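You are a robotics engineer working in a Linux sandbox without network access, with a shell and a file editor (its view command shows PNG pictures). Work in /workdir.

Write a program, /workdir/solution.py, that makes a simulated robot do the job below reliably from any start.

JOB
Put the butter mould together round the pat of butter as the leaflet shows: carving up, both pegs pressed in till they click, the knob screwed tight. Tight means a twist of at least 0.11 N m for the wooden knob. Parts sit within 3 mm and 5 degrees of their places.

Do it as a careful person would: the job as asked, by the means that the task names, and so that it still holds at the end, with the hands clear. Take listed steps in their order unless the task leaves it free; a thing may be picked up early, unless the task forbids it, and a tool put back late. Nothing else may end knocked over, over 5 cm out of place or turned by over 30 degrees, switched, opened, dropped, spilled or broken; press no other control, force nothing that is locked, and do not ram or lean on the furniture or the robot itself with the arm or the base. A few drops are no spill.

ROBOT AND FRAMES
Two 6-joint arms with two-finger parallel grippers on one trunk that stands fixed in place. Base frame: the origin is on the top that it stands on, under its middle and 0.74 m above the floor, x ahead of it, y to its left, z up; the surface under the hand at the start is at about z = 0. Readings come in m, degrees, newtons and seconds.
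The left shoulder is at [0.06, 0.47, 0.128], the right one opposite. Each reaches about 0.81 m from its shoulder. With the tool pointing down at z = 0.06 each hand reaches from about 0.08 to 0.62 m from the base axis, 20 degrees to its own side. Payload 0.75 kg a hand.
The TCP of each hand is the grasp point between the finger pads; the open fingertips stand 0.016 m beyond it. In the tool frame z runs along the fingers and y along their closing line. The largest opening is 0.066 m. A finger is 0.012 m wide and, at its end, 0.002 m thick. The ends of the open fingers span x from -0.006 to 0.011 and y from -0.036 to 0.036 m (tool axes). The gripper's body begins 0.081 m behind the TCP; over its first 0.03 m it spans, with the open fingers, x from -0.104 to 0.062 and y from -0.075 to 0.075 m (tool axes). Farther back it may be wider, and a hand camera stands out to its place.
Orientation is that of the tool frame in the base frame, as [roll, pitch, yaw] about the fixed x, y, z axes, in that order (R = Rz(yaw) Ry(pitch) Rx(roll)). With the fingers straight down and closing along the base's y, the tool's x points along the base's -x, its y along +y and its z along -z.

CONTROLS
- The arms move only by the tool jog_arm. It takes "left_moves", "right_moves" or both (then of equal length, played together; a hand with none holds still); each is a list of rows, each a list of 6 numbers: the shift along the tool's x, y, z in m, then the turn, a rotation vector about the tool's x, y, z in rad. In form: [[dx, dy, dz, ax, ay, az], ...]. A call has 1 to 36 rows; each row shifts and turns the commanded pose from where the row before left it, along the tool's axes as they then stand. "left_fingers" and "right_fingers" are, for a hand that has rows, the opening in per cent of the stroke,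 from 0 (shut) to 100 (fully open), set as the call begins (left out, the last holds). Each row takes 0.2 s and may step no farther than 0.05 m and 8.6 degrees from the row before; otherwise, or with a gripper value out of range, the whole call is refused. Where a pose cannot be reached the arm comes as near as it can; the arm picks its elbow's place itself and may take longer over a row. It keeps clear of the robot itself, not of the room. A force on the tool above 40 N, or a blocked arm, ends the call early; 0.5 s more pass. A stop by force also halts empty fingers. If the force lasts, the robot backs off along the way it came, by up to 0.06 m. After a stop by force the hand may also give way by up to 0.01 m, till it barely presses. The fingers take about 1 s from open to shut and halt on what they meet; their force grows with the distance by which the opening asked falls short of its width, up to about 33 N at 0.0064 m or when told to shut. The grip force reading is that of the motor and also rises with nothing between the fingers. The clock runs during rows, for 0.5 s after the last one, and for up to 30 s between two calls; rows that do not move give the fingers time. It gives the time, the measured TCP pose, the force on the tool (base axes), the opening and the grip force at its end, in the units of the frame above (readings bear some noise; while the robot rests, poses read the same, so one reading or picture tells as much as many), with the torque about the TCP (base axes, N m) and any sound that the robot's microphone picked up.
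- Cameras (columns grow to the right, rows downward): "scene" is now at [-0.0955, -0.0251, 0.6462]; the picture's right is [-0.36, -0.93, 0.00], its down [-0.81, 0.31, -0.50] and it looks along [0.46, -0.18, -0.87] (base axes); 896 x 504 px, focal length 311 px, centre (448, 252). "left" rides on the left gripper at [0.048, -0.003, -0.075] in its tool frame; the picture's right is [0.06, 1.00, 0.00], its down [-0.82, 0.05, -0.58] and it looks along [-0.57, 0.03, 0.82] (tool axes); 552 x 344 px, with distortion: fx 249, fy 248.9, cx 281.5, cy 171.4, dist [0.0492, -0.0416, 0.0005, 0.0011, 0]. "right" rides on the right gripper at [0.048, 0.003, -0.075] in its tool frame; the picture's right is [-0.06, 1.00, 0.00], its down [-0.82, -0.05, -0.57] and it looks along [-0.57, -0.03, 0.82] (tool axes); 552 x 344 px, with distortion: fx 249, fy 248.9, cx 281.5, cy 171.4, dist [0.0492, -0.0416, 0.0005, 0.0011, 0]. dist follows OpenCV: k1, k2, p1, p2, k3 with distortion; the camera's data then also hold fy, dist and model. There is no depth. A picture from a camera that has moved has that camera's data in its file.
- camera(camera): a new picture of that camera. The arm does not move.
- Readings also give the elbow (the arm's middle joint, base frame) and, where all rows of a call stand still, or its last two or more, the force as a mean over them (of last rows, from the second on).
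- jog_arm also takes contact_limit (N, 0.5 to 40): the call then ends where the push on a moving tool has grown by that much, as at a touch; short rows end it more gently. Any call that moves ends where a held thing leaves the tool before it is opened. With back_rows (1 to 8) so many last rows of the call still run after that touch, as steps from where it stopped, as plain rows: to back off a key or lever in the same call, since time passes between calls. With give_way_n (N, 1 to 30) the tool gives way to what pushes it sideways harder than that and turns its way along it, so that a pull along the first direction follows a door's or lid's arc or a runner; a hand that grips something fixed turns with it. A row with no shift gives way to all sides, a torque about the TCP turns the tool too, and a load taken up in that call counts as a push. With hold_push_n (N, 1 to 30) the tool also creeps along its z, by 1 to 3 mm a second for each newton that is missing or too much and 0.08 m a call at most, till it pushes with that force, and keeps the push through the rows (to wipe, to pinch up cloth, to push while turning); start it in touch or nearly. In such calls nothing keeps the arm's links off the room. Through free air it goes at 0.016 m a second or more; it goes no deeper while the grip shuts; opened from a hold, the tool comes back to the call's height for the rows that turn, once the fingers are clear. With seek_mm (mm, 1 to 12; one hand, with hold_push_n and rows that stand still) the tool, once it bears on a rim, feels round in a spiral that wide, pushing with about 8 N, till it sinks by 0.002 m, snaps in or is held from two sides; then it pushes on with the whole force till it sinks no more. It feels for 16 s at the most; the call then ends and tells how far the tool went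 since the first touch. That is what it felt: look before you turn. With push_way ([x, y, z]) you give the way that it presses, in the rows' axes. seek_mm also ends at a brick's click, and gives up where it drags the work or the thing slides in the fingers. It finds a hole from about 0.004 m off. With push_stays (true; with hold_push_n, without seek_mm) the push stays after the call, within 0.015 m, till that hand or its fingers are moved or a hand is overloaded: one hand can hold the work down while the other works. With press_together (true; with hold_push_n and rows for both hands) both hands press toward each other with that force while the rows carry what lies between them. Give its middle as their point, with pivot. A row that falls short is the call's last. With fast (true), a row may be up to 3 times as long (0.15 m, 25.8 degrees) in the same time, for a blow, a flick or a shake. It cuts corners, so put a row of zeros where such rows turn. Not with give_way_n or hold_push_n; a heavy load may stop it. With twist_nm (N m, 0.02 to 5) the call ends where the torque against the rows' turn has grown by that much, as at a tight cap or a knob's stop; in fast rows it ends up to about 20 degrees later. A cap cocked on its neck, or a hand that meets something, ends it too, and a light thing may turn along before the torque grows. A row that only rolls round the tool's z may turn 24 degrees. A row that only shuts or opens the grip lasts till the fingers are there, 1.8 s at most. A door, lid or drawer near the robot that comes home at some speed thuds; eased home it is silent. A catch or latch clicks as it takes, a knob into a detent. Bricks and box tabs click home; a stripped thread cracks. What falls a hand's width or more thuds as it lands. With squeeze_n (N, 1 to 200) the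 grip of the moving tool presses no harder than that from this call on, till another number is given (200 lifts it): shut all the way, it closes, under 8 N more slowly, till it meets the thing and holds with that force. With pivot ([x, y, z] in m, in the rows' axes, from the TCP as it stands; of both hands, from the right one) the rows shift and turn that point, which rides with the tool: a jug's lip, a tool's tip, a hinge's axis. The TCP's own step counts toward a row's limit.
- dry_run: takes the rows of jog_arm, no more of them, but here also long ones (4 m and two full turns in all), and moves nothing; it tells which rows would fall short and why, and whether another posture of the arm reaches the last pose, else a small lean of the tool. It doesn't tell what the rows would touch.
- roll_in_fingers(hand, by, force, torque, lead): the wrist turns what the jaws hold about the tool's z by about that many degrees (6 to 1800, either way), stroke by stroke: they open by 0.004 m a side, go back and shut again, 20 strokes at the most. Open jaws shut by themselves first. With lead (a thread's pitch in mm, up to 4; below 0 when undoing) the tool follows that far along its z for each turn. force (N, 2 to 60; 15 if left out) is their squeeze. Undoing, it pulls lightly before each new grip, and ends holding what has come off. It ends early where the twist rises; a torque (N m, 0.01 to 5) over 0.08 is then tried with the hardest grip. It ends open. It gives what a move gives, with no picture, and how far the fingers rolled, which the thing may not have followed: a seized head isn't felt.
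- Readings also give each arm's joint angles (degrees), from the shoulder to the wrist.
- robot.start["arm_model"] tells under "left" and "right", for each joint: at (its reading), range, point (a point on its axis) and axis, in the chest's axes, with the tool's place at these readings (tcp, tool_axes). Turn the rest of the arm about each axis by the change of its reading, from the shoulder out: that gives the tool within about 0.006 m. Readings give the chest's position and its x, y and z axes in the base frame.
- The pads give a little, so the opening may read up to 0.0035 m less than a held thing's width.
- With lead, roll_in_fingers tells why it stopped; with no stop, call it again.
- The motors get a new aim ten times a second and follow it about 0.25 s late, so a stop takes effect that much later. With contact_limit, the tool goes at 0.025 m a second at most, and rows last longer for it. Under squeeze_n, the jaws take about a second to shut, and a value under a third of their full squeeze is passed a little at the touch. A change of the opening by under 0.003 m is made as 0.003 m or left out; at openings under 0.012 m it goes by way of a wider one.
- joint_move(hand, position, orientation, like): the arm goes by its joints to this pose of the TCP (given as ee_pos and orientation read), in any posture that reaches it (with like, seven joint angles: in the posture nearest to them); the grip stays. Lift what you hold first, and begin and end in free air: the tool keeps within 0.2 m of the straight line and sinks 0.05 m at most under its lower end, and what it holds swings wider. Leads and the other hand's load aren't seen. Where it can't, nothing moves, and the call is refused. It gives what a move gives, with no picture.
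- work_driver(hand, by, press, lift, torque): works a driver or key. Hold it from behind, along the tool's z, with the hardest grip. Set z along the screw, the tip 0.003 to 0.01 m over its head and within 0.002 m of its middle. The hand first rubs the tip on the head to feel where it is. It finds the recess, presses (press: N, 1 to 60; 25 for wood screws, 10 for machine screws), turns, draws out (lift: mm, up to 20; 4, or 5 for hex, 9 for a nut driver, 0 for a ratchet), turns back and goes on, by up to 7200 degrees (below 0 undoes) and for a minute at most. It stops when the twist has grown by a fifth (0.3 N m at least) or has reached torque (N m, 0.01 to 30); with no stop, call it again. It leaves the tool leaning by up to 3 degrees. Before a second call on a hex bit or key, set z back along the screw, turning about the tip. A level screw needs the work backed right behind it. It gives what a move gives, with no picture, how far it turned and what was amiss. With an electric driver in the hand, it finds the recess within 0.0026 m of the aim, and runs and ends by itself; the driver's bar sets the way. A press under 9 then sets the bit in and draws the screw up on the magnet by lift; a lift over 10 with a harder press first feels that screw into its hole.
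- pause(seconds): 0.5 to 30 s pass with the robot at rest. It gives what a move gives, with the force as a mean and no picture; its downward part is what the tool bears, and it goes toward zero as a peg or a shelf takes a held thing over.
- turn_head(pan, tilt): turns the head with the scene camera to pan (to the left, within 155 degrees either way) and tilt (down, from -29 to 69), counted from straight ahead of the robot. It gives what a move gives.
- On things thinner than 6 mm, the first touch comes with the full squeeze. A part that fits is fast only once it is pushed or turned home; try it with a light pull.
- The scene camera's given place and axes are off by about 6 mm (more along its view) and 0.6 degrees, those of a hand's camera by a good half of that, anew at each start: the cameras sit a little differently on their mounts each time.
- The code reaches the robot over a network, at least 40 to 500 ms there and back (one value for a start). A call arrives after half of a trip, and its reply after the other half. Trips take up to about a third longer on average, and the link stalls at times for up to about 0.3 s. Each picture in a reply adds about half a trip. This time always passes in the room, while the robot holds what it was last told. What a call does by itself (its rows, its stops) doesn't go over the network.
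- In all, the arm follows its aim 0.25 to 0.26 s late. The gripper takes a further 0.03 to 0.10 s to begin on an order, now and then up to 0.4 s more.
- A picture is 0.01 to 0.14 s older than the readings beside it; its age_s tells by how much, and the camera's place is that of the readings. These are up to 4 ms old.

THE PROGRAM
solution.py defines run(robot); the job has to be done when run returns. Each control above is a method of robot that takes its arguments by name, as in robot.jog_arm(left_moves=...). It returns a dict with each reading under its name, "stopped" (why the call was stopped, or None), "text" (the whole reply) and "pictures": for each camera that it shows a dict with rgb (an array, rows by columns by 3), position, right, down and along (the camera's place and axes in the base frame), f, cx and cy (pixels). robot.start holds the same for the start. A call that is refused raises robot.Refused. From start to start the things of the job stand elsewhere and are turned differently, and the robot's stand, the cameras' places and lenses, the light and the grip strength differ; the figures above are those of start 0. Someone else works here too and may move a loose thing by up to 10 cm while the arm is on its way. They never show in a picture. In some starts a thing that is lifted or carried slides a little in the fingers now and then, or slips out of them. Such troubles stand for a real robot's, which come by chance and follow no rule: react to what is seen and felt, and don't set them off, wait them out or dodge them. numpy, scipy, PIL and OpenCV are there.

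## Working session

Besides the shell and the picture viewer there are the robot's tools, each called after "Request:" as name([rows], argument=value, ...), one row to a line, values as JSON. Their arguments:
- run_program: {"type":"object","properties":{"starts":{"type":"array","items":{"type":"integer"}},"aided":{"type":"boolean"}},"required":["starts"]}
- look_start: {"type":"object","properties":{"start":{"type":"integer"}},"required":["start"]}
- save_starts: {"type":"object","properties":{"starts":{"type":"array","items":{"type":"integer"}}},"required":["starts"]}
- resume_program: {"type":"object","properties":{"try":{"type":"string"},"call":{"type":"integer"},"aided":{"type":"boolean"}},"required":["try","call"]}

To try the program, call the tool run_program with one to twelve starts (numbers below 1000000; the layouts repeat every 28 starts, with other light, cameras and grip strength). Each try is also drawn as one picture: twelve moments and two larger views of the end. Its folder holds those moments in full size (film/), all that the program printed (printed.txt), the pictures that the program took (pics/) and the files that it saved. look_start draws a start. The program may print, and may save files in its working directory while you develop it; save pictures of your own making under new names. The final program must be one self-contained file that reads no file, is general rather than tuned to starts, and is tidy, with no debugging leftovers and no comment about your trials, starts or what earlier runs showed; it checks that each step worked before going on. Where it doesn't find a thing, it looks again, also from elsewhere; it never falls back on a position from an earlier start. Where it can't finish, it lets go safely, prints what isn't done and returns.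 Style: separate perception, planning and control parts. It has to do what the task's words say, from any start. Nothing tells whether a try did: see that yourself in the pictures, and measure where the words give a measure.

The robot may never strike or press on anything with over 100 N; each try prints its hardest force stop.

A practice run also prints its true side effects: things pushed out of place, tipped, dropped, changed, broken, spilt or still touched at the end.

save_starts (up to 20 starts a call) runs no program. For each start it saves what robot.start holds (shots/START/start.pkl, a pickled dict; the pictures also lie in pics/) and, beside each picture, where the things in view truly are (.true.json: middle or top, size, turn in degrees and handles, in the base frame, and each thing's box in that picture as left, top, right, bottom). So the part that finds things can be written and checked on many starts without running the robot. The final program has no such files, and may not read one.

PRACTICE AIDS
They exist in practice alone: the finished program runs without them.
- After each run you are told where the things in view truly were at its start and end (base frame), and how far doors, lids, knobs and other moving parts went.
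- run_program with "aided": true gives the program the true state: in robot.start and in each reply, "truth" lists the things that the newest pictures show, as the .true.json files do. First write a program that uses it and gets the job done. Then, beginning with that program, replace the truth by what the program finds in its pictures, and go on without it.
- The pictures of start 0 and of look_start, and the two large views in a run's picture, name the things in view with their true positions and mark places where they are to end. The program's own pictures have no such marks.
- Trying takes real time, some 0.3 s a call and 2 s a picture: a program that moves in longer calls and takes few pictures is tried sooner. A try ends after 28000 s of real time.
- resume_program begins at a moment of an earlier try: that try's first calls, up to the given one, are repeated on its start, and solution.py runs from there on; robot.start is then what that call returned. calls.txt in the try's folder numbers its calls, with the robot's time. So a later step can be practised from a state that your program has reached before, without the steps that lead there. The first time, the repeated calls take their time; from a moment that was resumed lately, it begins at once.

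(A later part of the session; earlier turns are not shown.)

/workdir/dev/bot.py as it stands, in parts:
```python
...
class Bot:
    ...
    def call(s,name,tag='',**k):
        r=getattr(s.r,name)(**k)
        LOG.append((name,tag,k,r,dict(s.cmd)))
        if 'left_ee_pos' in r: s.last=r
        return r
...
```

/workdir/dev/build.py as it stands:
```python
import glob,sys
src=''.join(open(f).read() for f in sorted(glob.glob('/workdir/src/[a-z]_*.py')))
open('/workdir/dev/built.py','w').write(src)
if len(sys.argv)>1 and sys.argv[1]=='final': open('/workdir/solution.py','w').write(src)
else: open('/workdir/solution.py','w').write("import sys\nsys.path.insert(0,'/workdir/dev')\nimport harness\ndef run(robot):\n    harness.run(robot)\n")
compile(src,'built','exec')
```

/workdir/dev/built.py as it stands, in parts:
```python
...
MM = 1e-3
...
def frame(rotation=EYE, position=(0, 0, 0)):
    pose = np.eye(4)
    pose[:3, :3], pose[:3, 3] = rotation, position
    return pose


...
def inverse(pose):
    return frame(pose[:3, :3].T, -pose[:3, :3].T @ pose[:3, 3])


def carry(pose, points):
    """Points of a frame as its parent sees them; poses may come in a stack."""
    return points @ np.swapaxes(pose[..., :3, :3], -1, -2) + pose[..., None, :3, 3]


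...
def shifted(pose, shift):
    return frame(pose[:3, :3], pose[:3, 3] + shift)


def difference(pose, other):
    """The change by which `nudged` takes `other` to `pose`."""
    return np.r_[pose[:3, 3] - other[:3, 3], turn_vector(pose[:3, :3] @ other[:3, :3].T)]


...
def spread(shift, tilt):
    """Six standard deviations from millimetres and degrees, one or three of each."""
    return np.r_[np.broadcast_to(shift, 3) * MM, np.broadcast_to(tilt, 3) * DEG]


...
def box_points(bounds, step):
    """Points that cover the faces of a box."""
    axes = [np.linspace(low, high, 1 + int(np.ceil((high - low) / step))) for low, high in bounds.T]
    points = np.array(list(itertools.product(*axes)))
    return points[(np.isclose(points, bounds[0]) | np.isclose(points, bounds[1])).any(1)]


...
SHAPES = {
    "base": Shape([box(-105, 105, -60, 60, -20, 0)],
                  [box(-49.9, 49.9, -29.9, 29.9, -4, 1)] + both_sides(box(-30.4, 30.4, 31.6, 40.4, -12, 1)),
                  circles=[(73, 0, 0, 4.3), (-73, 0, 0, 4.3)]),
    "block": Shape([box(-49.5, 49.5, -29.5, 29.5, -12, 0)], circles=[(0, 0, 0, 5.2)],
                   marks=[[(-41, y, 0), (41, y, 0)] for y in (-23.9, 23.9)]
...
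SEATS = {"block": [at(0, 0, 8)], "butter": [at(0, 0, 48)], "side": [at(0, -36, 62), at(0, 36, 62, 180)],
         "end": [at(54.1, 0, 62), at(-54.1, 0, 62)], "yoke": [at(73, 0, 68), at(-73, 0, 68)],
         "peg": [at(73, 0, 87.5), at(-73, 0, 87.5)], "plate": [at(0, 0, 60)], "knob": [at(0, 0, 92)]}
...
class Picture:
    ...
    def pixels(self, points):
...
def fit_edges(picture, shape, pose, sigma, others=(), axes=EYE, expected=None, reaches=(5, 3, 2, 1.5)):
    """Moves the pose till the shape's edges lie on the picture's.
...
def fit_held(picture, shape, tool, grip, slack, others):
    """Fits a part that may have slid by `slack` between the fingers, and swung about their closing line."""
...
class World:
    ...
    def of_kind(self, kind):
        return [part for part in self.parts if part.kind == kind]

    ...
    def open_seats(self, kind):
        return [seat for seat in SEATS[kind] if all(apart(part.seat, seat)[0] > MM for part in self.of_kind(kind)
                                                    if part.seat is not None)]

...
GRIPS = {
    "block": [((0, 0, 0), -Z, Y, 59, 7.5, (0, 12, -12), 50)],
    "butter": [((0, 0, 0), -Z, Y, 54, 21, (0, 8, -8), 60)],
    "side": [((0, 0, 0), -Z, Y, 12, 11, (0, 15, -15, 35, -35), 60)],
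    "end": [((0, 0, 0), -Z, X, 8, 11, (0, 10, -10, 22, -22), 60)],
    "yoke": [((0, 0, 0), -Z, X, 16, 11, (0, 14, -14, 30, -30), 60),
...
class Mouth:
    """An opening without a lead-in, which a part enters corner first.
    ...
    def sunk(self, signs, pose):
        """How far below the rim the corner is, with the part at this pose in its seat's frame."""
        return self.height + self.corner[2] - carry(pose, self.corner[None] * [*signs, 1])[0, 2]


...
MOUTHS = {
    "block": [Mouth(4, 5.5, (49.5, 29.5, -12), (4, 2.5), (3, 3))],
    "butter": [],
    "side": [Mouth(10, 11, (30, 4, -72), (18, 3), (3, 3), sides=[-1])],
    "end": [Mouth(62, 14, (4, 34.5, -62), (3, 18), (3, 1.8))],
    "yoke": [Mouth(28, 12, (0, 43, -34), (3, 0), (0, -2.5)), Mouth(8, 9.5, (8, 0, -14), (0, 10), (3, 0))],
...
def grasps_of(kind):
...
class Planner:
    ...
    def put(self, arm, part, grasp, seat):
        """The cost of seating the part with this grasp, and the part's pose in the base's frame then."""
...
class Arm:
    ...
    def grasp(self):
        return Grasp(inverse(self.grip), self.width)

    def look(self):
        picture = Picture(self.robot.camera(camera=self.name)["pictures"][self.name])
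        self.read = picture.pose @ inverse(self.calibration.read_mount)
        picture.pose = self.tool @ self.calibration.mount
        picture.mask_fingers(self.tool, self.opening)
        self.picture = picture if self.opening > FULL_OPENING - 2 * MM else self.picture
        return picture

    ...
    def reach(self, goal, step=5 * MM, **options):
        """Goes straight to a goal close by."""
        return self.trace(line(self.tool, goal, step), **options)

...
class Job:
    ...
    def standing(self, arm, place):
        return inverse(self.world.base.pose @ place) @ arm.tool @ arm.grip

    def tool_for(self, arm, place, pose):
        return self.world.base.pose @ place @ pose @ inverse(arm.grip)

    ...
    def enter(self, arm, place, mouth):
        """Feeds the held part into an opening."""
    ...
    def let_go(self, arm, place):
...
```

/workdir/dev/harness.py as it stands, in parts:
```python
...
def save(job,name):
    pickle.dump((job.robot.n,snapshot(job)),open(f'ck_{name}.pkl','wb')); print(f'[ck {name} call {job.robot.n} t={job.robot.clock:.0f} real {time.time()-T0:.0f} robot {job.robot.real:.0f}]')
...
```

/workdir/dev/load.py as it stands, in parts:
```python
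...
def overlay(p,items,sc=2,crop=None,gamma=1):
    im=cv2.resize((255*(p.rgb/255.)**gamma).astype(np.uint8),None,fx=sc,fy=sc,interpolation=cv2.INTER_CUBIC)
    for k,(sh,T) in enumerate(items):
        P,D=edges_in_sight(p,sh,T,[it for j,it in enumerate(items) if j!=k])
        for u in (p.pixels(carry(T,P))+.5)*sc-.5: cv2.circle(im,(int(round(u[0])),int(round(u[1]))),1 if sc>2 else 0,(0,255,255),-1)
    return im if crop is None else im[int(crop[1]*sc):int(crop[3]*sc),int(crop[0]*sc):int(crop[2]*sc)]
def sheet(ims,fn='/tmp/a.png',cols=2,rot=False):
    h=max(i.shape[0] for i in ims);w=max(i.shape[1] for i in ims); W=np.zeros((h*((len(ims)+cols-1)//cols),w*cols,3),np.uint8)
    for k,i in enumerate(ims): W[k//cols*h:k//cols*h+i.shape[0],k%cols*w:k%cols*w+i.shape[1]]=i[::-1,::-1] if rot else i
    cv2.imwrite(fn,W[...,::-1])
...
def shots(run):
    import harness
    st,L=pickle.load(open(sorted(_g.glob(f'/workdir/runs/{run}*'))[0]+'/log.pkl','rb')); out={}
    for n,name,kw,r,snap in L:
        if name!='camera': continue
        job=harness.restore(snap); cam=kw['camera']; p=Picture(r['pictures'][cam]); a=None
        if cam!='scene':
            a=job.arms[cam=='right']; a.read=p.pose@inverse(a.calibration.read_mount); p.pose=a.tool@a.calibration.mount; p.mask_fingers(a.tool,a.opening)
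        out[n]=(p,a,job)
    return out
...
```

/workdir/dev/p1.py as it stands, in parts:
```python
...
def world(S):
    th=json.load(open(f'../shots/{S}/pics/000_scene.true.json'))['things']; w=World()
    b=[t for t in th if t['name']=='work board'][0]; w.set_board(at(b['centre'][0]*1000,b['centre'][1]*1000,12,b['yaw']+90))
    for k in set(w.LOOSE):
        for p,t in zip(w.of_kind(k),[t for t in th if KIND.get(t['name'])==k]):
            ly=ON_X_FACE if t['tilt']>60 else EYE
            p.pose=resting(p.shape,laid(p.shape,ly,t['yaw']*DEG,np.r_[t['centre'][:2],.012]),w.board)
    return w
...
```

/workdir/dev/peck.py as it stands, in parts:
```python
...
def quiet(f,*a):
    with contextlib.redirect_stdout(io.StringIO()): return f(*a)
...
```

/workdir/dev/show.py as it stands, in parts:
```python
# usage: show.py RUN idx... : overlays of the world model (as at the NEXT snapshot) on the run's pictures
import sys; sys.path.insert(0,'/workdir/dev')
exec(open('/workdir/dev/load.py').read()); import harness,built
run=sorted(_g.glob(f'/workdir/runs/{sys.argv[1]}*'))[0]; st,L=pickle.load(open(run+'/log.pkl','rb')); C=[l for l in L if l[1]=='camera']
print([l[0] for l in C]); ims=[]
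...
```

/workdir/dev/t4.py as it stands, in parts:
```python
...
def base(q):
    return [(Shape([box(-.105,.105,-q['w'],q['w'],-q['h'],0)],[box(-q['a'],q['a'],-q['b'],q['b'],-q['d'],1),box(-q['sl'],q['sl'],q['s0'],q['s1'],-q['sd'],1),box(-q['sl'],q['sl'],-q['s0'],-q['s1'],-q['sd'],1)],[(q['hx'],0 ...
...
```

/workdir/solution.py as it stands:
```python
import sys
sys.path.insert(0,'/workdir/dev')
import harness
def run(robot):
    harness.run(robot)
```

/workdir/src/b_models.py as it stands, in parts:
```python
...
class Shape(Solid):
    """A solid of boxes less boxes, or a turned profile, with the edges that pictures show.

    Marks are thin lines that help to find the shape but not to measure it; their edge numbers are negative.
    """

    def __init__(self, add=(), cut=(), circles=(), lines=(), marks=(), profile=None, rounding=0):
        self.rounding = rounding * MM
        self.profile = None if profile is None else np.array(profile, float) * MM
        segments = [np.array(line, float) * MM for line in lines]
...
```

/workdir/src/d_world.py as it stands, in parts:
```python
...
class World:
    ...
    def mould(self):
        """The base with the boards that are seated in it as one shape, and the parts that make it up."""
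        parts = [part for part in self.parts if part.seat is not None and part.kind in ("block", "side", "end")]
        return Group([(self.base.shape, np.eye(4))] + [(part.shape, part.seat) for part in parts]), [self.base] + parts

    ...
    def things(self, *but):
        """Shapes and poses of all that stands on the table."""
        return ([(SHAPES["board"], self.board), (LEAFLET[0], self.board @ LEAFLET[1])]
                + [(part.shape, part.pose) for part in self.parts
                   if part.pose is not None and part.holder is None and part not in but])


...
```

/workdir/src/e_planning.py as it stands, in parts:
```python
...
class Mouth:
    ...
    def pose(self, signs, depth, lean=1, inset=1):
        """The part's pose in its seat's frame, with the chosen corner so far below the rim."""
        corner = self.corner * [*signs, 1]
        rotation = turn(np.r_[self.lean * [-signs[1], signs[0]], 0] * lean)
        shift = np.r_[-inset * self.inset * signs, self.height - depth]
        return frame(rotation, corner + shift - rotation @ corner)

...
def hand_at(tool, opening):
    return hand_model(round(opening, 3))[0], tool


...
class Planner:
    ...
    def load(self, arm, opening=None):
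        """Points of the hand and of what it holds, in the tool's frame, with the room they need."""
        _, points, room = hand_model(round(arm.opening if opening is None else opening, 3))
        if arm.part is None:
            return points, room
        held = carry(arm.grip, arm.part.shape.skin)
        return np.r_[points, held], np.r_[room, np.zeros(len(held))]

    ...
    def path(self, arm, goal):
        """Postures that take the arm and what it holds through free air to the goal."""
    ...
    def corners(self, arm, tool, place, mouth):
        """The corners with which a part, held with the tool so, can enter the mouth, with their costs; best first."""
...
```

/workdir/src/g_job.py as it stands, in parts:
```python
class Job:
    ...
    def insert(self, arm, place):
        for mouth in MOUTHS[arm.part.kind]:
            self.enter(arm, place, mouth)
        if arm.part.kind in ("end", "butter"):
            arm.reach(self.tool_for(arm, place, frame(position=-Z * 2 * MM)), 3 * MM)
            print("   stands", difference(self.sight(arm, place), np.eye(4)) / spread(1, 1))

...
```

Request:
resume_program(try="021_start28", call=117)

```text
start 28: the program ran to its end; ended at 730 s after 196 calls; force stops 10, the hardest at 63 N; side effects: mould end0 is still touched; picture: runs/025_start28/film.png
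truly, at the start (base frame, m): butter mould base middle [0.315, -0.06, 0.022], turned -90.0 degrees; carved print block middle [0.235, 0.264, 0.018], turned 169.0 degrees; butter pat middle [0.385, 0.116, 0.034], turned 1.0 degrees; grooved side board middle [0.423, -0.295, 0.052], turned -90.0 degrees; grooved side board middle [0.487, -0.295, 0.052], turned -90.0 degrees; end board middle [0.295, -0.221, 0.043], turned -90.0 degrees; end board middle [0.295, -0.269, 0.043], turned -90.0 degrees; clamp yoke middle [0.19, -0.256, 0.023], turned 128.0 degrees; clamp yoke middle [0.272, -0.431, 0.029], turned 172.0 degrees; press plate middle [0.48, 0.14, 0.022], turned -90.0 degrees; locking peg middle [0.465, -0.032, 0.06], turned -90.0 degrees; locking peg middle [0.465, -0.088, 0.06], turned -90.0 degrees; wooden knob middle [0.401, 0.306, 0.028], turned -9.0 degrees; work board middle [0.38, -0.06, 0.024], turned -90.0 degrees; butter mould leaflet middle [0.645, 0.21, 0.133], turned -90.0 degrees
truly, at the end (base frame, m): butter mould base middle [0.225, -0.106, 0.022], turned -76.0 degrees; carved print block middle [0.223, -0.105, 0.034], turned -76.0 degrees; butter pat middle [0.216, -0.105, 0.059], turned -76.0 degrees; grooved side board middle [0.184, -0.115, 0.052], turned -76.0 degrees; grooved side board middle [0.253, -0.098, 0.063], turned 104.0 degrees; end board middle [0.232, -0.158, 0.069], turned -77.0 degrees; end board middle [0.205, -0.054, 0.061], turned -76.0 degrees; clamp yoke middle [0.232, -0.177, 0.085], turned 104.0 degrees; clamp yoke middle [0.244, 0.092, 0.02], turned -27.0 degrees; press plate middle [0.48, 0.14, 0.022], turned -90.0 degrees; locking peg middle [0.464, -0.033, 0.06], turned -88.0 degrees; locking peg middle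 [0.465, -0.088, 0.06], turned -90.0 degrees; wooden knob middle [0.401, 0.306, 0.028], turned -9.0 degrees; work board middle [0.38, -0.06, 0.024], turned -90.0 degrees; butter mould leaflet middle [0.645, 0.21, 0.133], turned -90.0 degrees
.02  0.04  2.11 -0.16  0.09  0.  ]
  held 0.79 196 [-0.26 -0.42  0.63  0.46 -0.07 -0.09]
   settle [ 1.22 -0.38  1.32 -0.06  0.21  0.12]
   settle [ 2.01 -0.79 -0.83 -0.05 -0.19  0.17]
   settle [ 0.61 -0.08 -0.91 -0.06  0.02  0.08]
   sunk 5.8 of 5.3
   sunk 10.7 of 12.0
  mould 0.77 650 [ 0.06 -0.29  1.89 -0.28  0.03 -0.14]
  held 0.84 187 [ 0.64 -0.01 -0.12 -0.05 -3.2   0.42]
   stands [ 0.44 -1.6  17.53  3.35 -0.01 -0.59]
  mould 0.67 646 [-1.28  1.01  4.36 -0.71  0.8   0.11]
  held 0.82 186 [-0.27 -1.3   1.05  0.26 -2.72  0.9 ]
   settle [-3.53  4.83 -2.05  0.52 -0.03  1.53]
   settle [-3.47  3.34 -0.99  0.22 -0.04  1.47]
   settle [-2.97  3.13 -1.    0.21 -0.13  1.07]
   sunk 1.6 of 4.5
   sunk 2.5 of 9.5
  mould 0.71 623 [ 0.78  4.35  4.74 -1.37  0.13  0.24]
  held 0.83 152 [  1.72  -0.29  -0.73  -0.44 -13.21  -0.74]
   settle [-1.52  1.41  1.    0.3   0.02  0.36]
   settle [-1.64  0.71  1.67  0.11  0.01  0.33]
   settle [ 0.04 -1.39  2.02 -0.38  0.09 -0.19]
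   sunk -0.2 of 4.9
  mould 0.69 661 [ 2.79  3.46  1.69 -0.23  0.05  1.09]
  held 0.61 193 [ 2.01  2.09 -1.8   0.23 -9.5   0.16]
   settle [12.28 -5.46 -6.23 -1.31  0.29 -1.97]
   settle [ 9.75 -3.81 -1.61 -1.32 -0.22 -1.51]
   settle [ 7.76 -1.81 -1.55 -0.39 -0.33 -0.3 ]
   sunk -0.1 of 4.1
  mould 0.68 635 [-0.49  0.01  2.79 -0.31  0.22 -0.53]
  held 0.82 142 [  1.9   -0.29   0.87   0.7  -13.55  -0.26]
   settle [16.85 15.2   4.35 -0.87  0.76 -1.08]
   settle [17.38 17.54  4.87 -0.79  0.79 -0.95]
   settle [18.87 19.11  5.03 -1.37  0.99 -0.76]
   sunk 2.9 of 4.5
   sunk 3.2 of 9.5
  mould 0.21 598 [ -0.89 -10.99  -1.38  -0.53   0.59   1.28]
  held 0.76 150 [  6.07  -0.14  -3.55   0.77 -14.25   0.71]
   settle [ 15.02  47.23 -19.48  -3.94   7.82  -2.32]
   settle [16.25 61.56 -9.62 -6.93 11.17 -5.33]
   settle [ 14.98  54.48 -16.18  -5.15   9.64  -4.35]
   sunk -1.4 of 5.1
  mould 0.2 642 [-4.75 -2.34  0.62  0.16  0.84 -2.25]
  held 0.26 79 [-0.82 -0.76 -4.18  0.1   2.64  0.63]
   settle [28.46 59.24 -0.77  6.79 -6.37 -3.65]
   settle [41.38 73.87  3.66  6.23 -2.89 -3.67]
   settle [41.95 74.07  6.14  5.74 -0.65 -1.  ]
   sunk 7.0 of 3.9
   sunk 7.6 of 9.5
  mould 0.14 823 [ 3.13  3.05  1.33 -0.04  0.19  3.38]
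  held 0.0 0 [ 0.  0.  0.  0. -0.  0.]
   stands [119.74 -92.54   1.75  12.66  14.88  -6.68]
  mould 0.08 280 [-1.38  1.02 -2.15 -0.29  0.33 -2.83]
  seated 0.14 208 [-2.39  1.14 -6.84  2.26 -0.63  2.16]
[ck y2 call 313 t=729 real 348 robot 313]
[ck end call 313 t=729 real 348 robot 313]
```

```bash
cd /workdir; grep -v settle runs/025_start28/printed.txt | head -120
```

```text
== side
  spot side 0.93 209 [-2.89 -4.18 -1.27 -1.11 -0.01 -0.36]
  spot side 0.93 165 [ 0.49 -0.54 -0.72  0.01  0.01  0.05]
  spot side 0.92 155 [ 0.18 -0.52  0.68  0.44  0.22 -0.01]
  spot side 0.91 154 [-0.17  0.    0.11  0.17  0.13  0.02]
  grip [ 0.42 -0.78  0.4  -0.04  0.03 -0.2 ]
  shut 0.0112 24.7
  held 0.86 125 [ 1.74 -0.62 -1.96 -0.12  0.59  0.38]
  watch 24 1.1535634234179446
  mould 0.84 497 [ 0.81 -0.41  0.57 -0.3  -0.04 -0.14]
  held 0.88 341 [ 1.14 -2.65 -1.58 -0.46 -0.67  0.21]
  mould 0.83 496 [-0.06  0.01  0.5  -0.27 -0.03  0.01]
  held 0.83 413 [ 0.09  0.23  0.6  -0.59  1.25  0.52]
   sunk 4.1 of 5.0
   sunk 8.9 of 11.0
  mould 0.84 503 [-0.27 -0.06  0.67 -0.31 -0.03 -0.02]
  held 0.86 349 [ 0.71 -0.06  1.65  0.66  0.77 -0.14]
   stands [-0.28 -0.51 -0.46 -0.76  0.47  0.04]
  mould 0.84 505 [ 0.   -0.05  0.64 -0.31 -0.06  0.01]
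  seated 0.85 501 [-0.6  -1.22 -1.06 -0.18  0.15 -0.08]
[ck s call 146 t=352 real 52 robot 48]
== end
  spot end 0.92 130 [-1.73 -4.77 -1.23  0.43 -1.29 -0.16]
  spot end 0.98 102 [ 0.3   0.61  0.41  0.01 -0.07 -0.21]
  spot end 0.92 103 [ 0.03  0.05 -0.72 -0.14 -1.03  0.06]
  spot end 0.91 101 [ 0.    0.15  0.35 -0.14  0.48 -0.12]
  grip [ 0.94 -0.42 -0.4   0.01 -0.09  0.05]
  shut 0.007 24.8
  held 0.64 67 [ 0.26 -0.81 -0.08  0.05  0.2   0.44]
  watch 36 1.0978462807731493
  mould 0.76 931 [-1.97 -0.12  0.69 -0.28  0.26  0.02]
  held 0.92 176 [ 0.21 -2.44 -3.8  -0.56  1.34 -0.37]
  mould 0.77 920 [-0.02 -0.05  0.67 -0.27  0.25 -0.02]
  held 0.88 194 [ 1.35 -1.85  0.32 -0.06  0.03  1.18]
   sunk 3.4 of 6.0
   sunk 13.6 of 14.0
  mould 0.77 866 [ 0.18 -0.02  0.77 -0.18  0.63 -0.07]
  held 0.84 166 [1.06 0.04 1.32 0.81 0.   0.24]
   stands [ 1.45 -0.91 47.08  0.05 -0.8  -0.35]
  mould 0.72 768 [ 0.12  0.73  1.27 -0.3   0.81 -0.37]
  held 0.82 24 [ 1.53 -2.12  1.95 -0.22  1.45  0.05]
   stands [ 4.47 -2.79 -2.32 -1.65 -0.03 -0.09]
  mould 0.76 908 [-0.08 -0.14  0.8  -0.13  0.34  0.09]
  seated 0.89 86 [ 3.63 -2.37 -2.36 -0.21  3.97 -0.1 ]
[ck e1 call 176 t=425 real 105 robot 93]
== end
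  spot end 0.9 120 [-1.88 -4.72 -1.    0.12 -1.17 -0.03]
  spot end 0.96 101 [ 0.61  0.42  0.28 -0.04  0.04 -0.44]
  spot end 0.91 101 [-0.34  0.1  -0.55 -0.03 -0.71  0.02]
  spot end 0.87 101 [ 0.39  0.07 -0.36 -0.01 -0.25 -0.01]
  grip [0.94 0.8  0.21 0.25 0.23 0.13]
  shut 0.007 25.2
  held 0.73 63 [ 0.23 -0.52 -1.87  0.03  1.79  0.67]
  watch 45 1.6486258306801895
  mould 0.79 763 [ 2.14  0.37  0.14 -0.12  0.2   0.23]
  held 0.92 190 [-3.97 -5.05 -1.19 -0.85  0.26 -1.11]
  mould 0.8 708 [ 0.27  0.08  0.22 -0.1   0.17  0.05]
  held 0.93 196 [-0.75  0.14  0.42 -0.06 -0.01 -0.01]
   sunk 2.6 of 6.0
   sunk 11.5 of 14.0
  mould 0.6 656 [-4.06  0.43  1.59  0.1  -1.92  0.35]
  held 0.28 126 [-2.29  0.06  4.46  0.54  7.78  0.18]
   stands [ 3.94 10.09 46.36 -7.48 -0.19 -0.87]
  mould 0.53 669 [-1.24 -1.92  1.75  0.21  0.28 -2.31]
  held 0.15 51 [ 2.28 -2.37 -7.28 -0.02 -3.31 -0.02]
   stands [ 5.81 10.53  9.79  4.24  0.57  1.23]
  mould 0.82 696 [ 0.49 -0.62  0.24 -0.05  0.13  0.01]
  seated 0.81 113 [ 2.53 -2.03  5.98  0.05  4.59  1.55]
[ck e2 call 205 t=491 real 152 robot 135]
== yoke
  spot yoke 0.8 230 [-1.01 -4.39  0.78  1.78  0.63 -0.19]
  spot yoke 0.76 114 [ 0.56  0.32 -1.11  0.08  0.09  0.24]
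  spot yoke 0.79 113 [-0.46 -0.09  0.79  0.03  0.39  0.15]
  spot yoke 0.8 113 [ 0.28  0.33 -0.07  0.17  0.53  0.04]
  grip [-0.39 -0.57  0.53 -0.25 -0.16  0.02]
  shut 0.015 24.7
  held 0.83 89 [ 0.47 -0.43 -0.15  0.28 -0.13  0.03]
  watch 49 1.5923604397903564
  mould 0.69 881 [-0.67 -0.7   1.47 -0.22  0.05  0.  ]
  held 0.74 216 [-1.33 -1.92 -0.31  1.58 -0.41  0.61]
  mould 0.7 885 [-0.04 -0.06  1.53 -0.25  0.08 -0.02]
  held 0.79 215 [ 0.59 -0.61  0.76 -0.27  0.24  0.13]
   sunk 7.6 of 5.3
   sunk 12.2 of 12.0
  mould 0.68 831 [-0.06 -0.1   1.54 -0.31  0.04  0.02]
  held 0.84 188 [-0.05 -0.04  0.   -0.09 -0.14 -0.17]
   stands [ 0.21  0.32 15.94  0.12  0.08  0.18]
  mould 0.69 816 [ 0.08 -0.04  1.75 -0.48  0.08  0.03]
  held 0.79 201 [ 0.47 -1.02 -0.03 -1.2   0.06  0.  ]
   sunk 4.4 of 4.5
   sunk 8.3 of 9.5
  mould 0.7 805 [ 0.05  0.26  1.36 -0.3  -0.14  0.09]
  held 0.92 108 [-0.8   1.51 -0.05  0.83  0.37  0.05]
   stands [ 0.17 -1.01 -0.24  0.38  0.73 -0.21]
  mould 0.72 824 [ 0.11  0.39  1.38 -0.23 -0.15  0.05]
  seated 0.93 167 [-0.05 -0.45 -0.32  0.06  0.2   0.04]
[ck y1 call 239 t=565 real 206 robot 180]
== yoke
  spot yoke 0.89 139 [-1.   -3.01  0.19 -0.75  0.24 -0.16]
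  spot yoke 0.89 113 [-0.01 -0.16  0.88  0.18 -0.39 -0.08]
  spot yoke 0.81 113 [ 0.1   0.07  0.05  0.24  0.22 -0.01]
  spot yoke 0.77 113 [-0.11 -0.16  0.23  0.18  0.37 -0.02]
  grip [-0.01 -0.18 -0.12  0.2  -0.01 -0.24]
  shut 0.015 25.4
  held 0.85 88 [-0.12 -0.09 -0.29  0.17 -0.28  0.07]
  watch 30 1.4016044477736571
  mould 0.75 744 [-0.27 -0.52  2.06 -0.17  0.09  0.  ]
  held 0.76 177 [-3.27 -2.54 -0.88 -0.05 -0.64 -0.08]
  mould 0.78 702 [-0.02  0.04  2.11 -0.16  0.09  0.  ]
  held 0.79 196 [-0.26 -0.42  0.63  0.46 -0.07 -0.09]
   sunk 5.8 of 5.3
   sunk 10.7 of 12.0
  mould 0.77 650 [ 0.06 -0.29  1.89 -0.28  0.03 -0.14]
  held 0.84 187 [ 0.64 -0.01 -0.12 -0.05 -3.2   0.42]
   stands [ 0.44 -1.6  17.53  3.35 -0.01 -0.59]
  mould 0.67 646 [-1.28  1.01  4.36 -0.71  0.8   0.11]
  held 0.82 186 [-0.27 -1.3   1.05  0.26 -2.72  0.9 ]
   sunk 1.6 of 4.5
   sunk 2.5 of 9.5
  mould 0.71 623 [ 0.78  4.35  4.74 -1.37  0.13  0.24]
```

View /workdir/runs/025_start28/film.png

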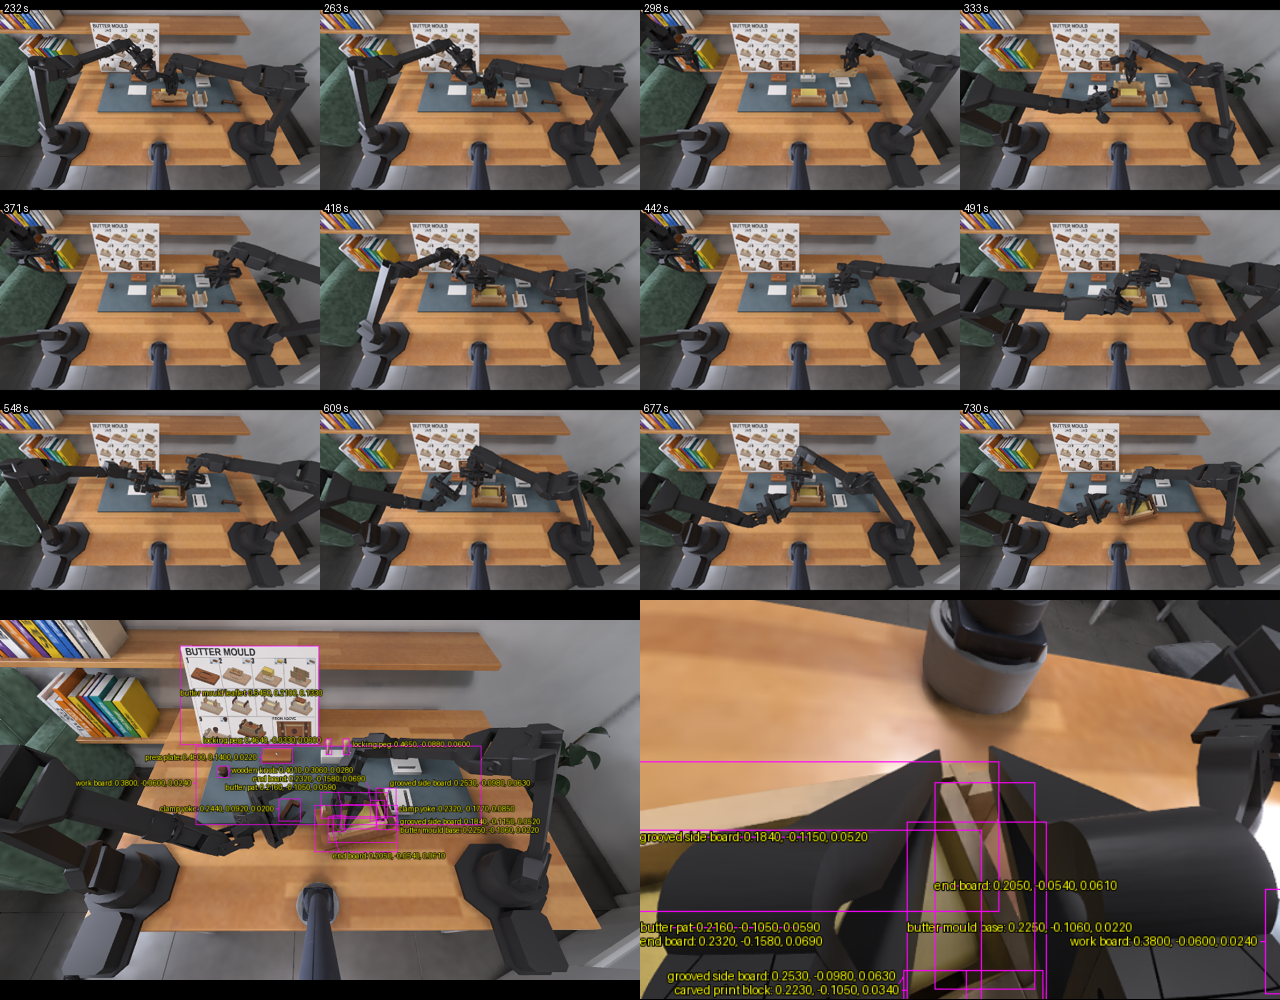

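```bash
cd /workdir; cat > dev/raw.py <<'E'
# usage: raw.py RUN call... : the run's pictures, upright, enlarged (env SC, COLS)
import sys,glob,os,cv2,numpy as np,json
run=sorted(glob.glob(f'/workdir/runs/{sys.argv[1]}*'))[0]; fs=sorted(glob.glob(run+'/pics/*.png'))
import pickle
st,L=pickle.load(open(run+'/log.pkl','rb')); C={l[0]:l for l in L if l[1]=='camera'}
print({n:l[2]['camera'][0] for n,l in C.items()}); ims=[]; sc=float(os.environ.get('SC',1.4))
for n in map(int,sys.argv[2:]):
    d=C[n][3]['pictures'][C[n][2]['camera']]; im=(255*(np.asarray(d['rgb'])/255.)**.8).astype(np.uint8)
    if d['down'][2]>0: im=im[::-1,::-1]
    im=cv2.resize(im,None,fx=sc,fy=sc,interpolation=cv2.INTER_CUBIC); cv2.putText(im,str(n),(5,20),0,.7,(255,0,0),2); ims.append(im)
if ims:
    cols=min(len(ims),int(os.environ.get('COLS',2))); h=max(i.shape[0] for i in ims); w=max(i.shape[1] for i in ims); W=np.zeros((h*((len(ims)+cols-1)//cols),w*cols,3),np.uint8)
    for k,i in enumerate(ims): W[k//cols*h:k//cols*h+i.shape[0],k%cols*w:k%cols*w+i.shape[1]]=i
    cv2.imwrite('/tmp/a.png',W[...,::-1])
E
python dev/raw.py 025 | cut -c1-900; python dev/raw.py 025 165 170 172 176 195 199 201 205 >/dev/null
```

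```text
{120: 'r', 122: 'r', 125: 'r', 127: 'r', 130: 'r', 134: 'l', 136: 'l', 142: 'l', 146: 'l', 150: 'r', 152: 'r', 154: 'r', 157: 'r', 160: 'r', 163: 'l', 165: 'l', 170: 'l', 172: 'l', 176: 'l', 179: 'r', 181: 'r', 185: 'r', 187: 'r', 190: 'r', 193: 'l', 195: 'l', 199: 'l', 201: 'l', 205: 'l', 208: 'r', 210: 'r', 214: 'r', 216: 'r', 219: 'r', 222: 'l', 224: 'l', 228: 'l', 230: 'l', 235: 'l', 239: 'l', 242: 'r', 244: 'r', 247: 'r', 249: 'r', 252: 'r', 256: 'l', 258: 'l', 264: 'l', 266: 'l', 274: 'l', 281: 'l', 288: 'l', 296: 'l', 303: 'l', 309: 'l', 313: 'l'}
```

View /tmp/a.png

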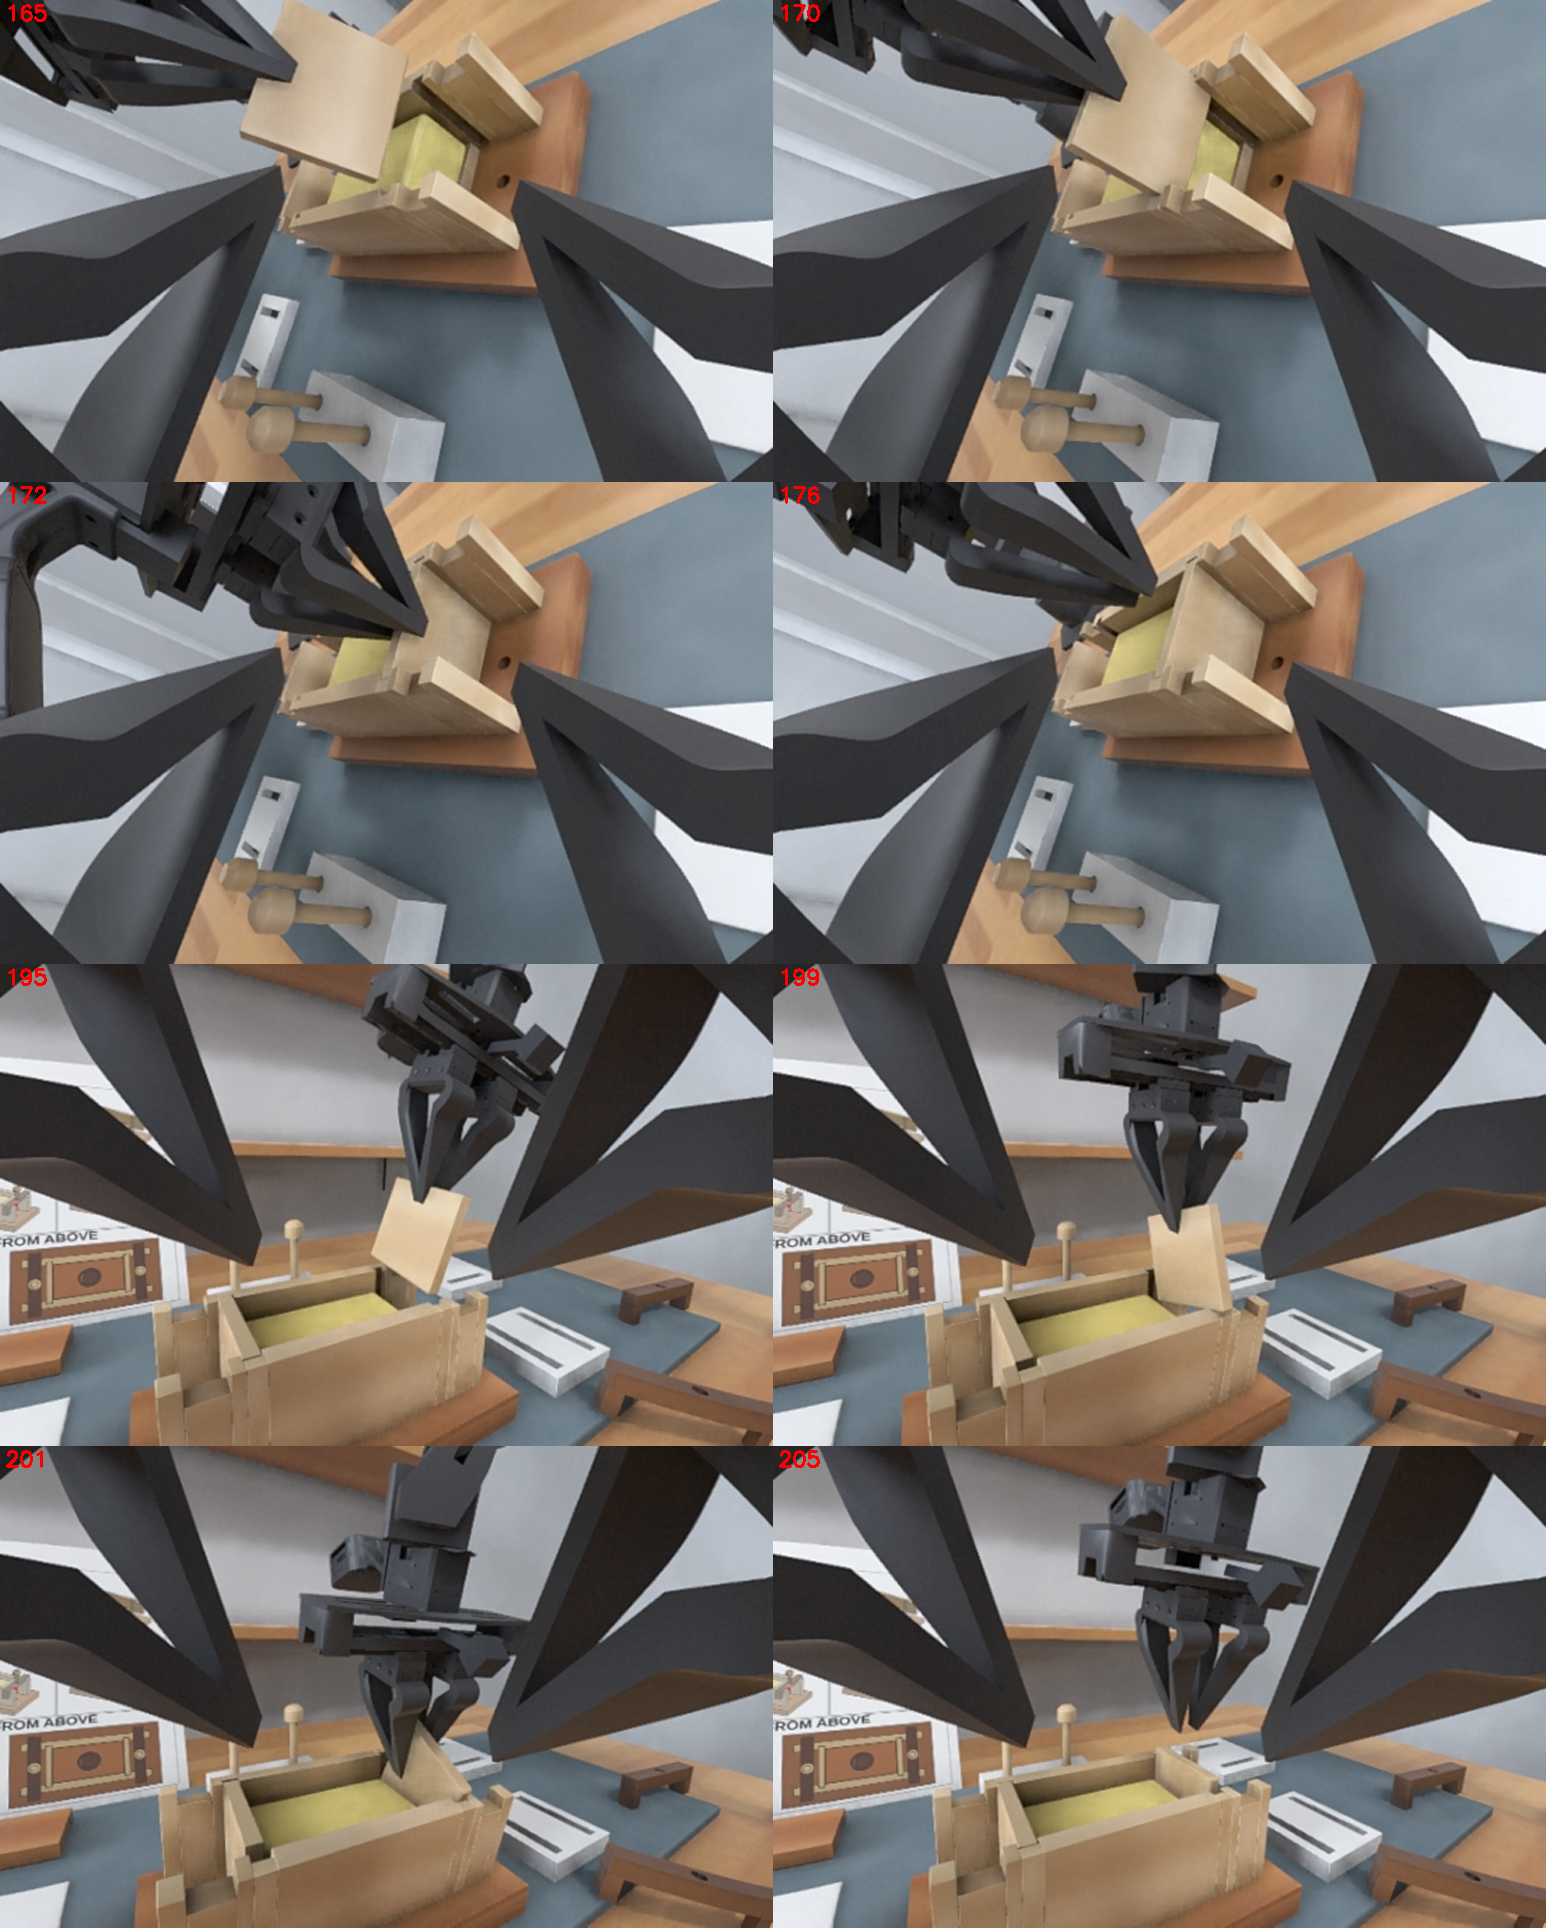

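```bash
cd /workdir; sed -n '/== end/,/== yoke/p' runs/025_start28/printed.txt | grep -A8 'held 0.88 194\|held 0.93 196' | cut -c1-100; cat > dev/k3.py <<'E'
import sys; sys.path.insert(0,'/workdir/dev')
exec(open('/workdir/dev/load.py').read())
import harness,built
sh=shots('025'); ims=[]
for n in (195,199):
    p,w,job=sh[n]; a=job.arms[1]; base=job.world.base; mould,mem=job.world.mould()
    place=job.planner.put(a,a.part,a.grasp(),SEATS['end'][0] if np.linalg.norm((base.pose@SEATS['end'][0]-a.tool)[:2,3])<.05 else SEATS['end'][1])[1]
    print(place[:3].round(3),job.planner.corners(a,inverse(a.grip),place,MOUTHS['end'][0]))
    fb=fit_edges(p,mould,base.pose,spread([5,5,3],[1,1,2]),job.world.things(*mem))
    fp=fit_held(p,SHAPES['end'],a.tool,a.grip,12*MM,[(mould,fb.pose),hand_at(a.tool,a.opening)])
    T=inverse(fb.pose@place)@fp.pose; print(fp.quality,difference(T,np.eye(4))/S,(inverse(fb.pose@place)@p.pose)[:3,3]); print(carry(T,box_points(SHAPES['end'].bounds,1)[::2])*1000)
    c=p.pixels(carry(fp.pose,np.array([[0,0,-.05]])))[0]
    ims.append(overlay(p,[(mould,fb.pose),(SHAPES['end'],fp.pose)],6,crop=(c[0]-65,c[1]-60,c[0]+65,c[1]+60),gamma=.8))
sheet(ims,cols=2,rot=p.pose[2,1]>0)
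E
python dev/k3.py
```

```text
  held 0.88 194 [ 1.35 -1.85  0.32 -0.06  0.03  1.18]
   settle [ 0.26  0.17 -1.15  0.1   0.03 -0.06]
   settle [ 0.11 -0.71 -0.48 -0.2   0.11  0.05]
   sunk 3.4 of 6.0
   sunk 13.6 of 14.0
  mould 0.77 866 [ 0.18 -0.02  0.77 -0.18  0.63 -0.07]
  held 0.84 166 [1.06 0.04 1.32 0.81 0.   0.24]
   stands [ 1.45 -0.91 47.08  0.05 -0.8  -0.35]
  mould 0.72 768 [ 0.12  0.73  1.27 -0.3   0.81 -0.37]
--
  held 0.93 196 [-0.75  0.14  0.42 -0.06 -0.01 -0.01]
   settle [-0.3   0.25 -0.09  0.06 -0.04 -0.14]
   sunk 2.6 of 6.0
   sunk 11.5 of 14.0
  mould 0.6 656 [-4.06  0.43  1.59  0.1  -1.92  0.35]
  held 0.28 126 [-2.29  0.06  4.46  0.54  7.78  0.18]
   stands [ 3.94 10.09 46.36 -7.48 -0.19 -0.87]
  mould 0.53 669 [-1.24 -1.92  1.75  0.21  0.28 -2.31]
  held 0.15 51 [ 2.28 -2.37 -7.28 -0.02 -3.31 -0.02]
[[ 1.    0.    0.   -0.05]
 [ 0.    1.    0.    0.  ]
 [ 0.    0.    1.    0.06]] [(np.float64(0.7629933811798204), (1, 1)), (np.float64(0.8102124094711157), (1, -1)), (np.float64(0.9279588593798003), (-1, 1)), (np.float64(1.0094257435860667), (-1, -1))]
0.9279676806052863 [-17.57   0.47  66.33 -27.94   4.88 177.45] [0.14 0.18 0.1 ]
[[  5.74  31.56   6.83]
 [  4.8  -37.34  10.47]
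 [ -1.88  31.53   4.37]
 [ -2.81 -37.37   8.01]]
[[ 1.    0.    0.   -0.05]
 [ 0.    1.    0.    0.  ]
 [ 0.    0.    1.    0.06]] [(np.float64(0.7641616094665804), (1, 1)), (np.float64(0.8184388753469962), (1, -1)), (np.float64(0.9315165163242114), (-1, 1)), (np.float64(1.0126286336597399), (-1, -1))]
0.9372216400401161 [  -3.25   -5.83   50.62    0.03   26.69 -177.56] [0.14 0.18 0.09]
[[  0.44  45.4    1.51]
 [  0.97 -20.54 -18.78]
 [ -7.56  45.34   1.5 ]
 [ -7.03 -20.6  -18.79]]
```

View /tmp/a.png

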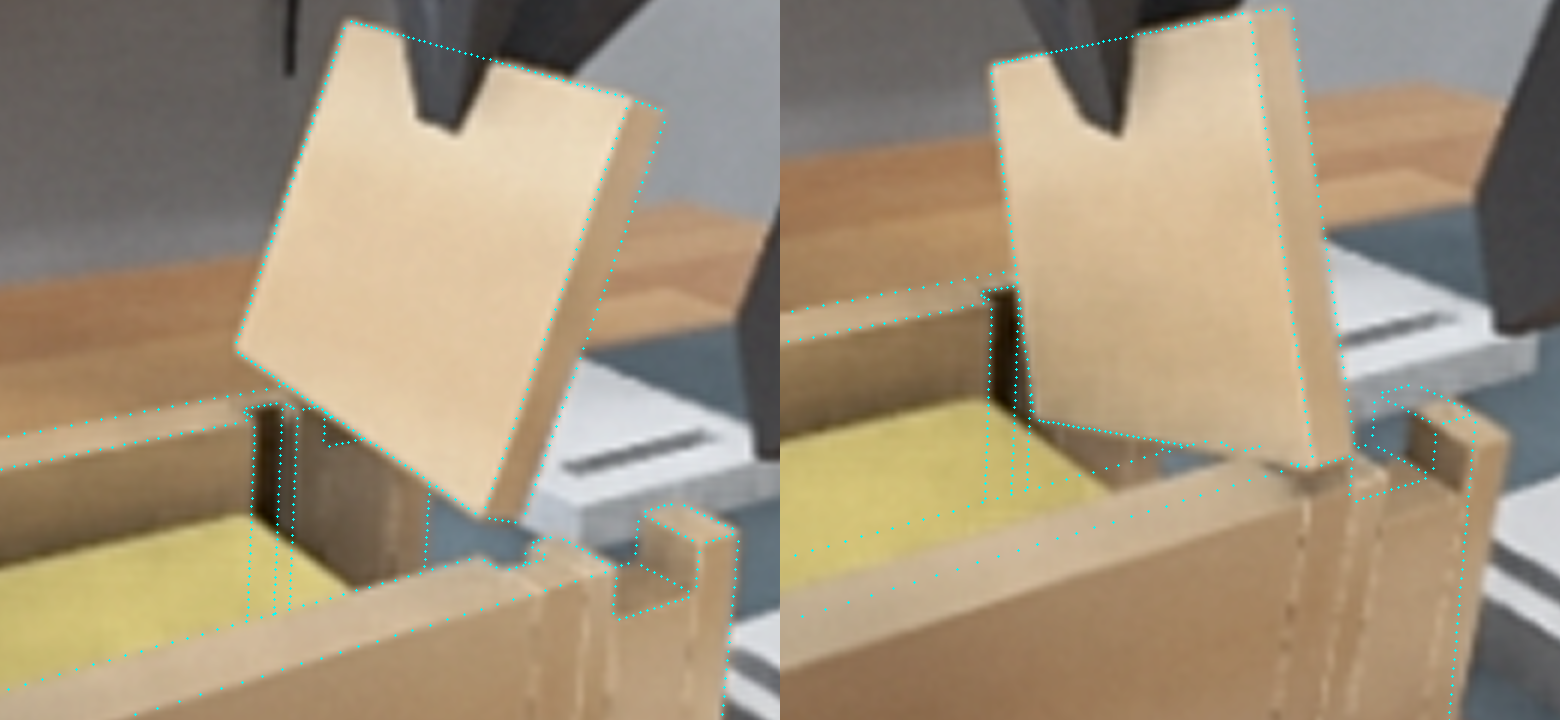

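```bash
cd /workdir; cat > dev/exp.py <<'E'
from built import *
import built,harness,time,pickle
from harness import save
from peck import quiet,S
RESUME=('025_start28','s')
def main(job):
    for depth in (24,11):
        built.GRIPS['end'][0]=((0, 0, 0), -Z, X, 8, depth, (0,), 30); built.grasps_of.cache_clear()
        part=[p for p in job.world.of_kind('end') if p.seat is None][0]; seat=job.world.open_seats('end')[0]
        a=quiet(job.fetch,part,seat); place=quiet(job.hover,a,seat); a.look(); save(job,f'held{depth}')
        m=Mouth(62,14,(4,34.5,-62),(10,0),(0,-2)); sg=(1,1); off=inverse(place)@shifted(place,-np.sign(place[0,3])*X*0.015)
        for push in (2,4,6,9):
            a.reach(job.tool_for(a,place,off@m.pose(sg,-4*MM)),3*MM); quiet(job.sight,a,place,6*MM); g=a.grip
            quiet(a.settle,job.tool_for(a,place,off@m.pose(sg,-3*MM)))
            a.reach(job.tool_for(a,place,off@m.pose(sg,push*MM)),1.5*MM); s=m.sunk(sg,job.standing(a,place))
            a.reach(job.tool_for(a,place,off@m.pose(sg,-4*MM)),3*MM); quiet(job.sight,a,place,8*MM)
            print(depth,push,'sunk',round(s/MM,1),difference(a.grip,g)/S)
        a.reach(shifted(a.tool,Z*0.01))
        try:
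            job.enter(a,place,MOUTHS['end'][0]); a.look()
            a.reach(job.tool_for(a,place,frame(position=Z*max(0,depth-13)*MM)),3*MM); a.look(); job.let_go(a,place)
        except Trouble as t: print(t); return
E
python dev/build.py
```

```text
(no output)
```

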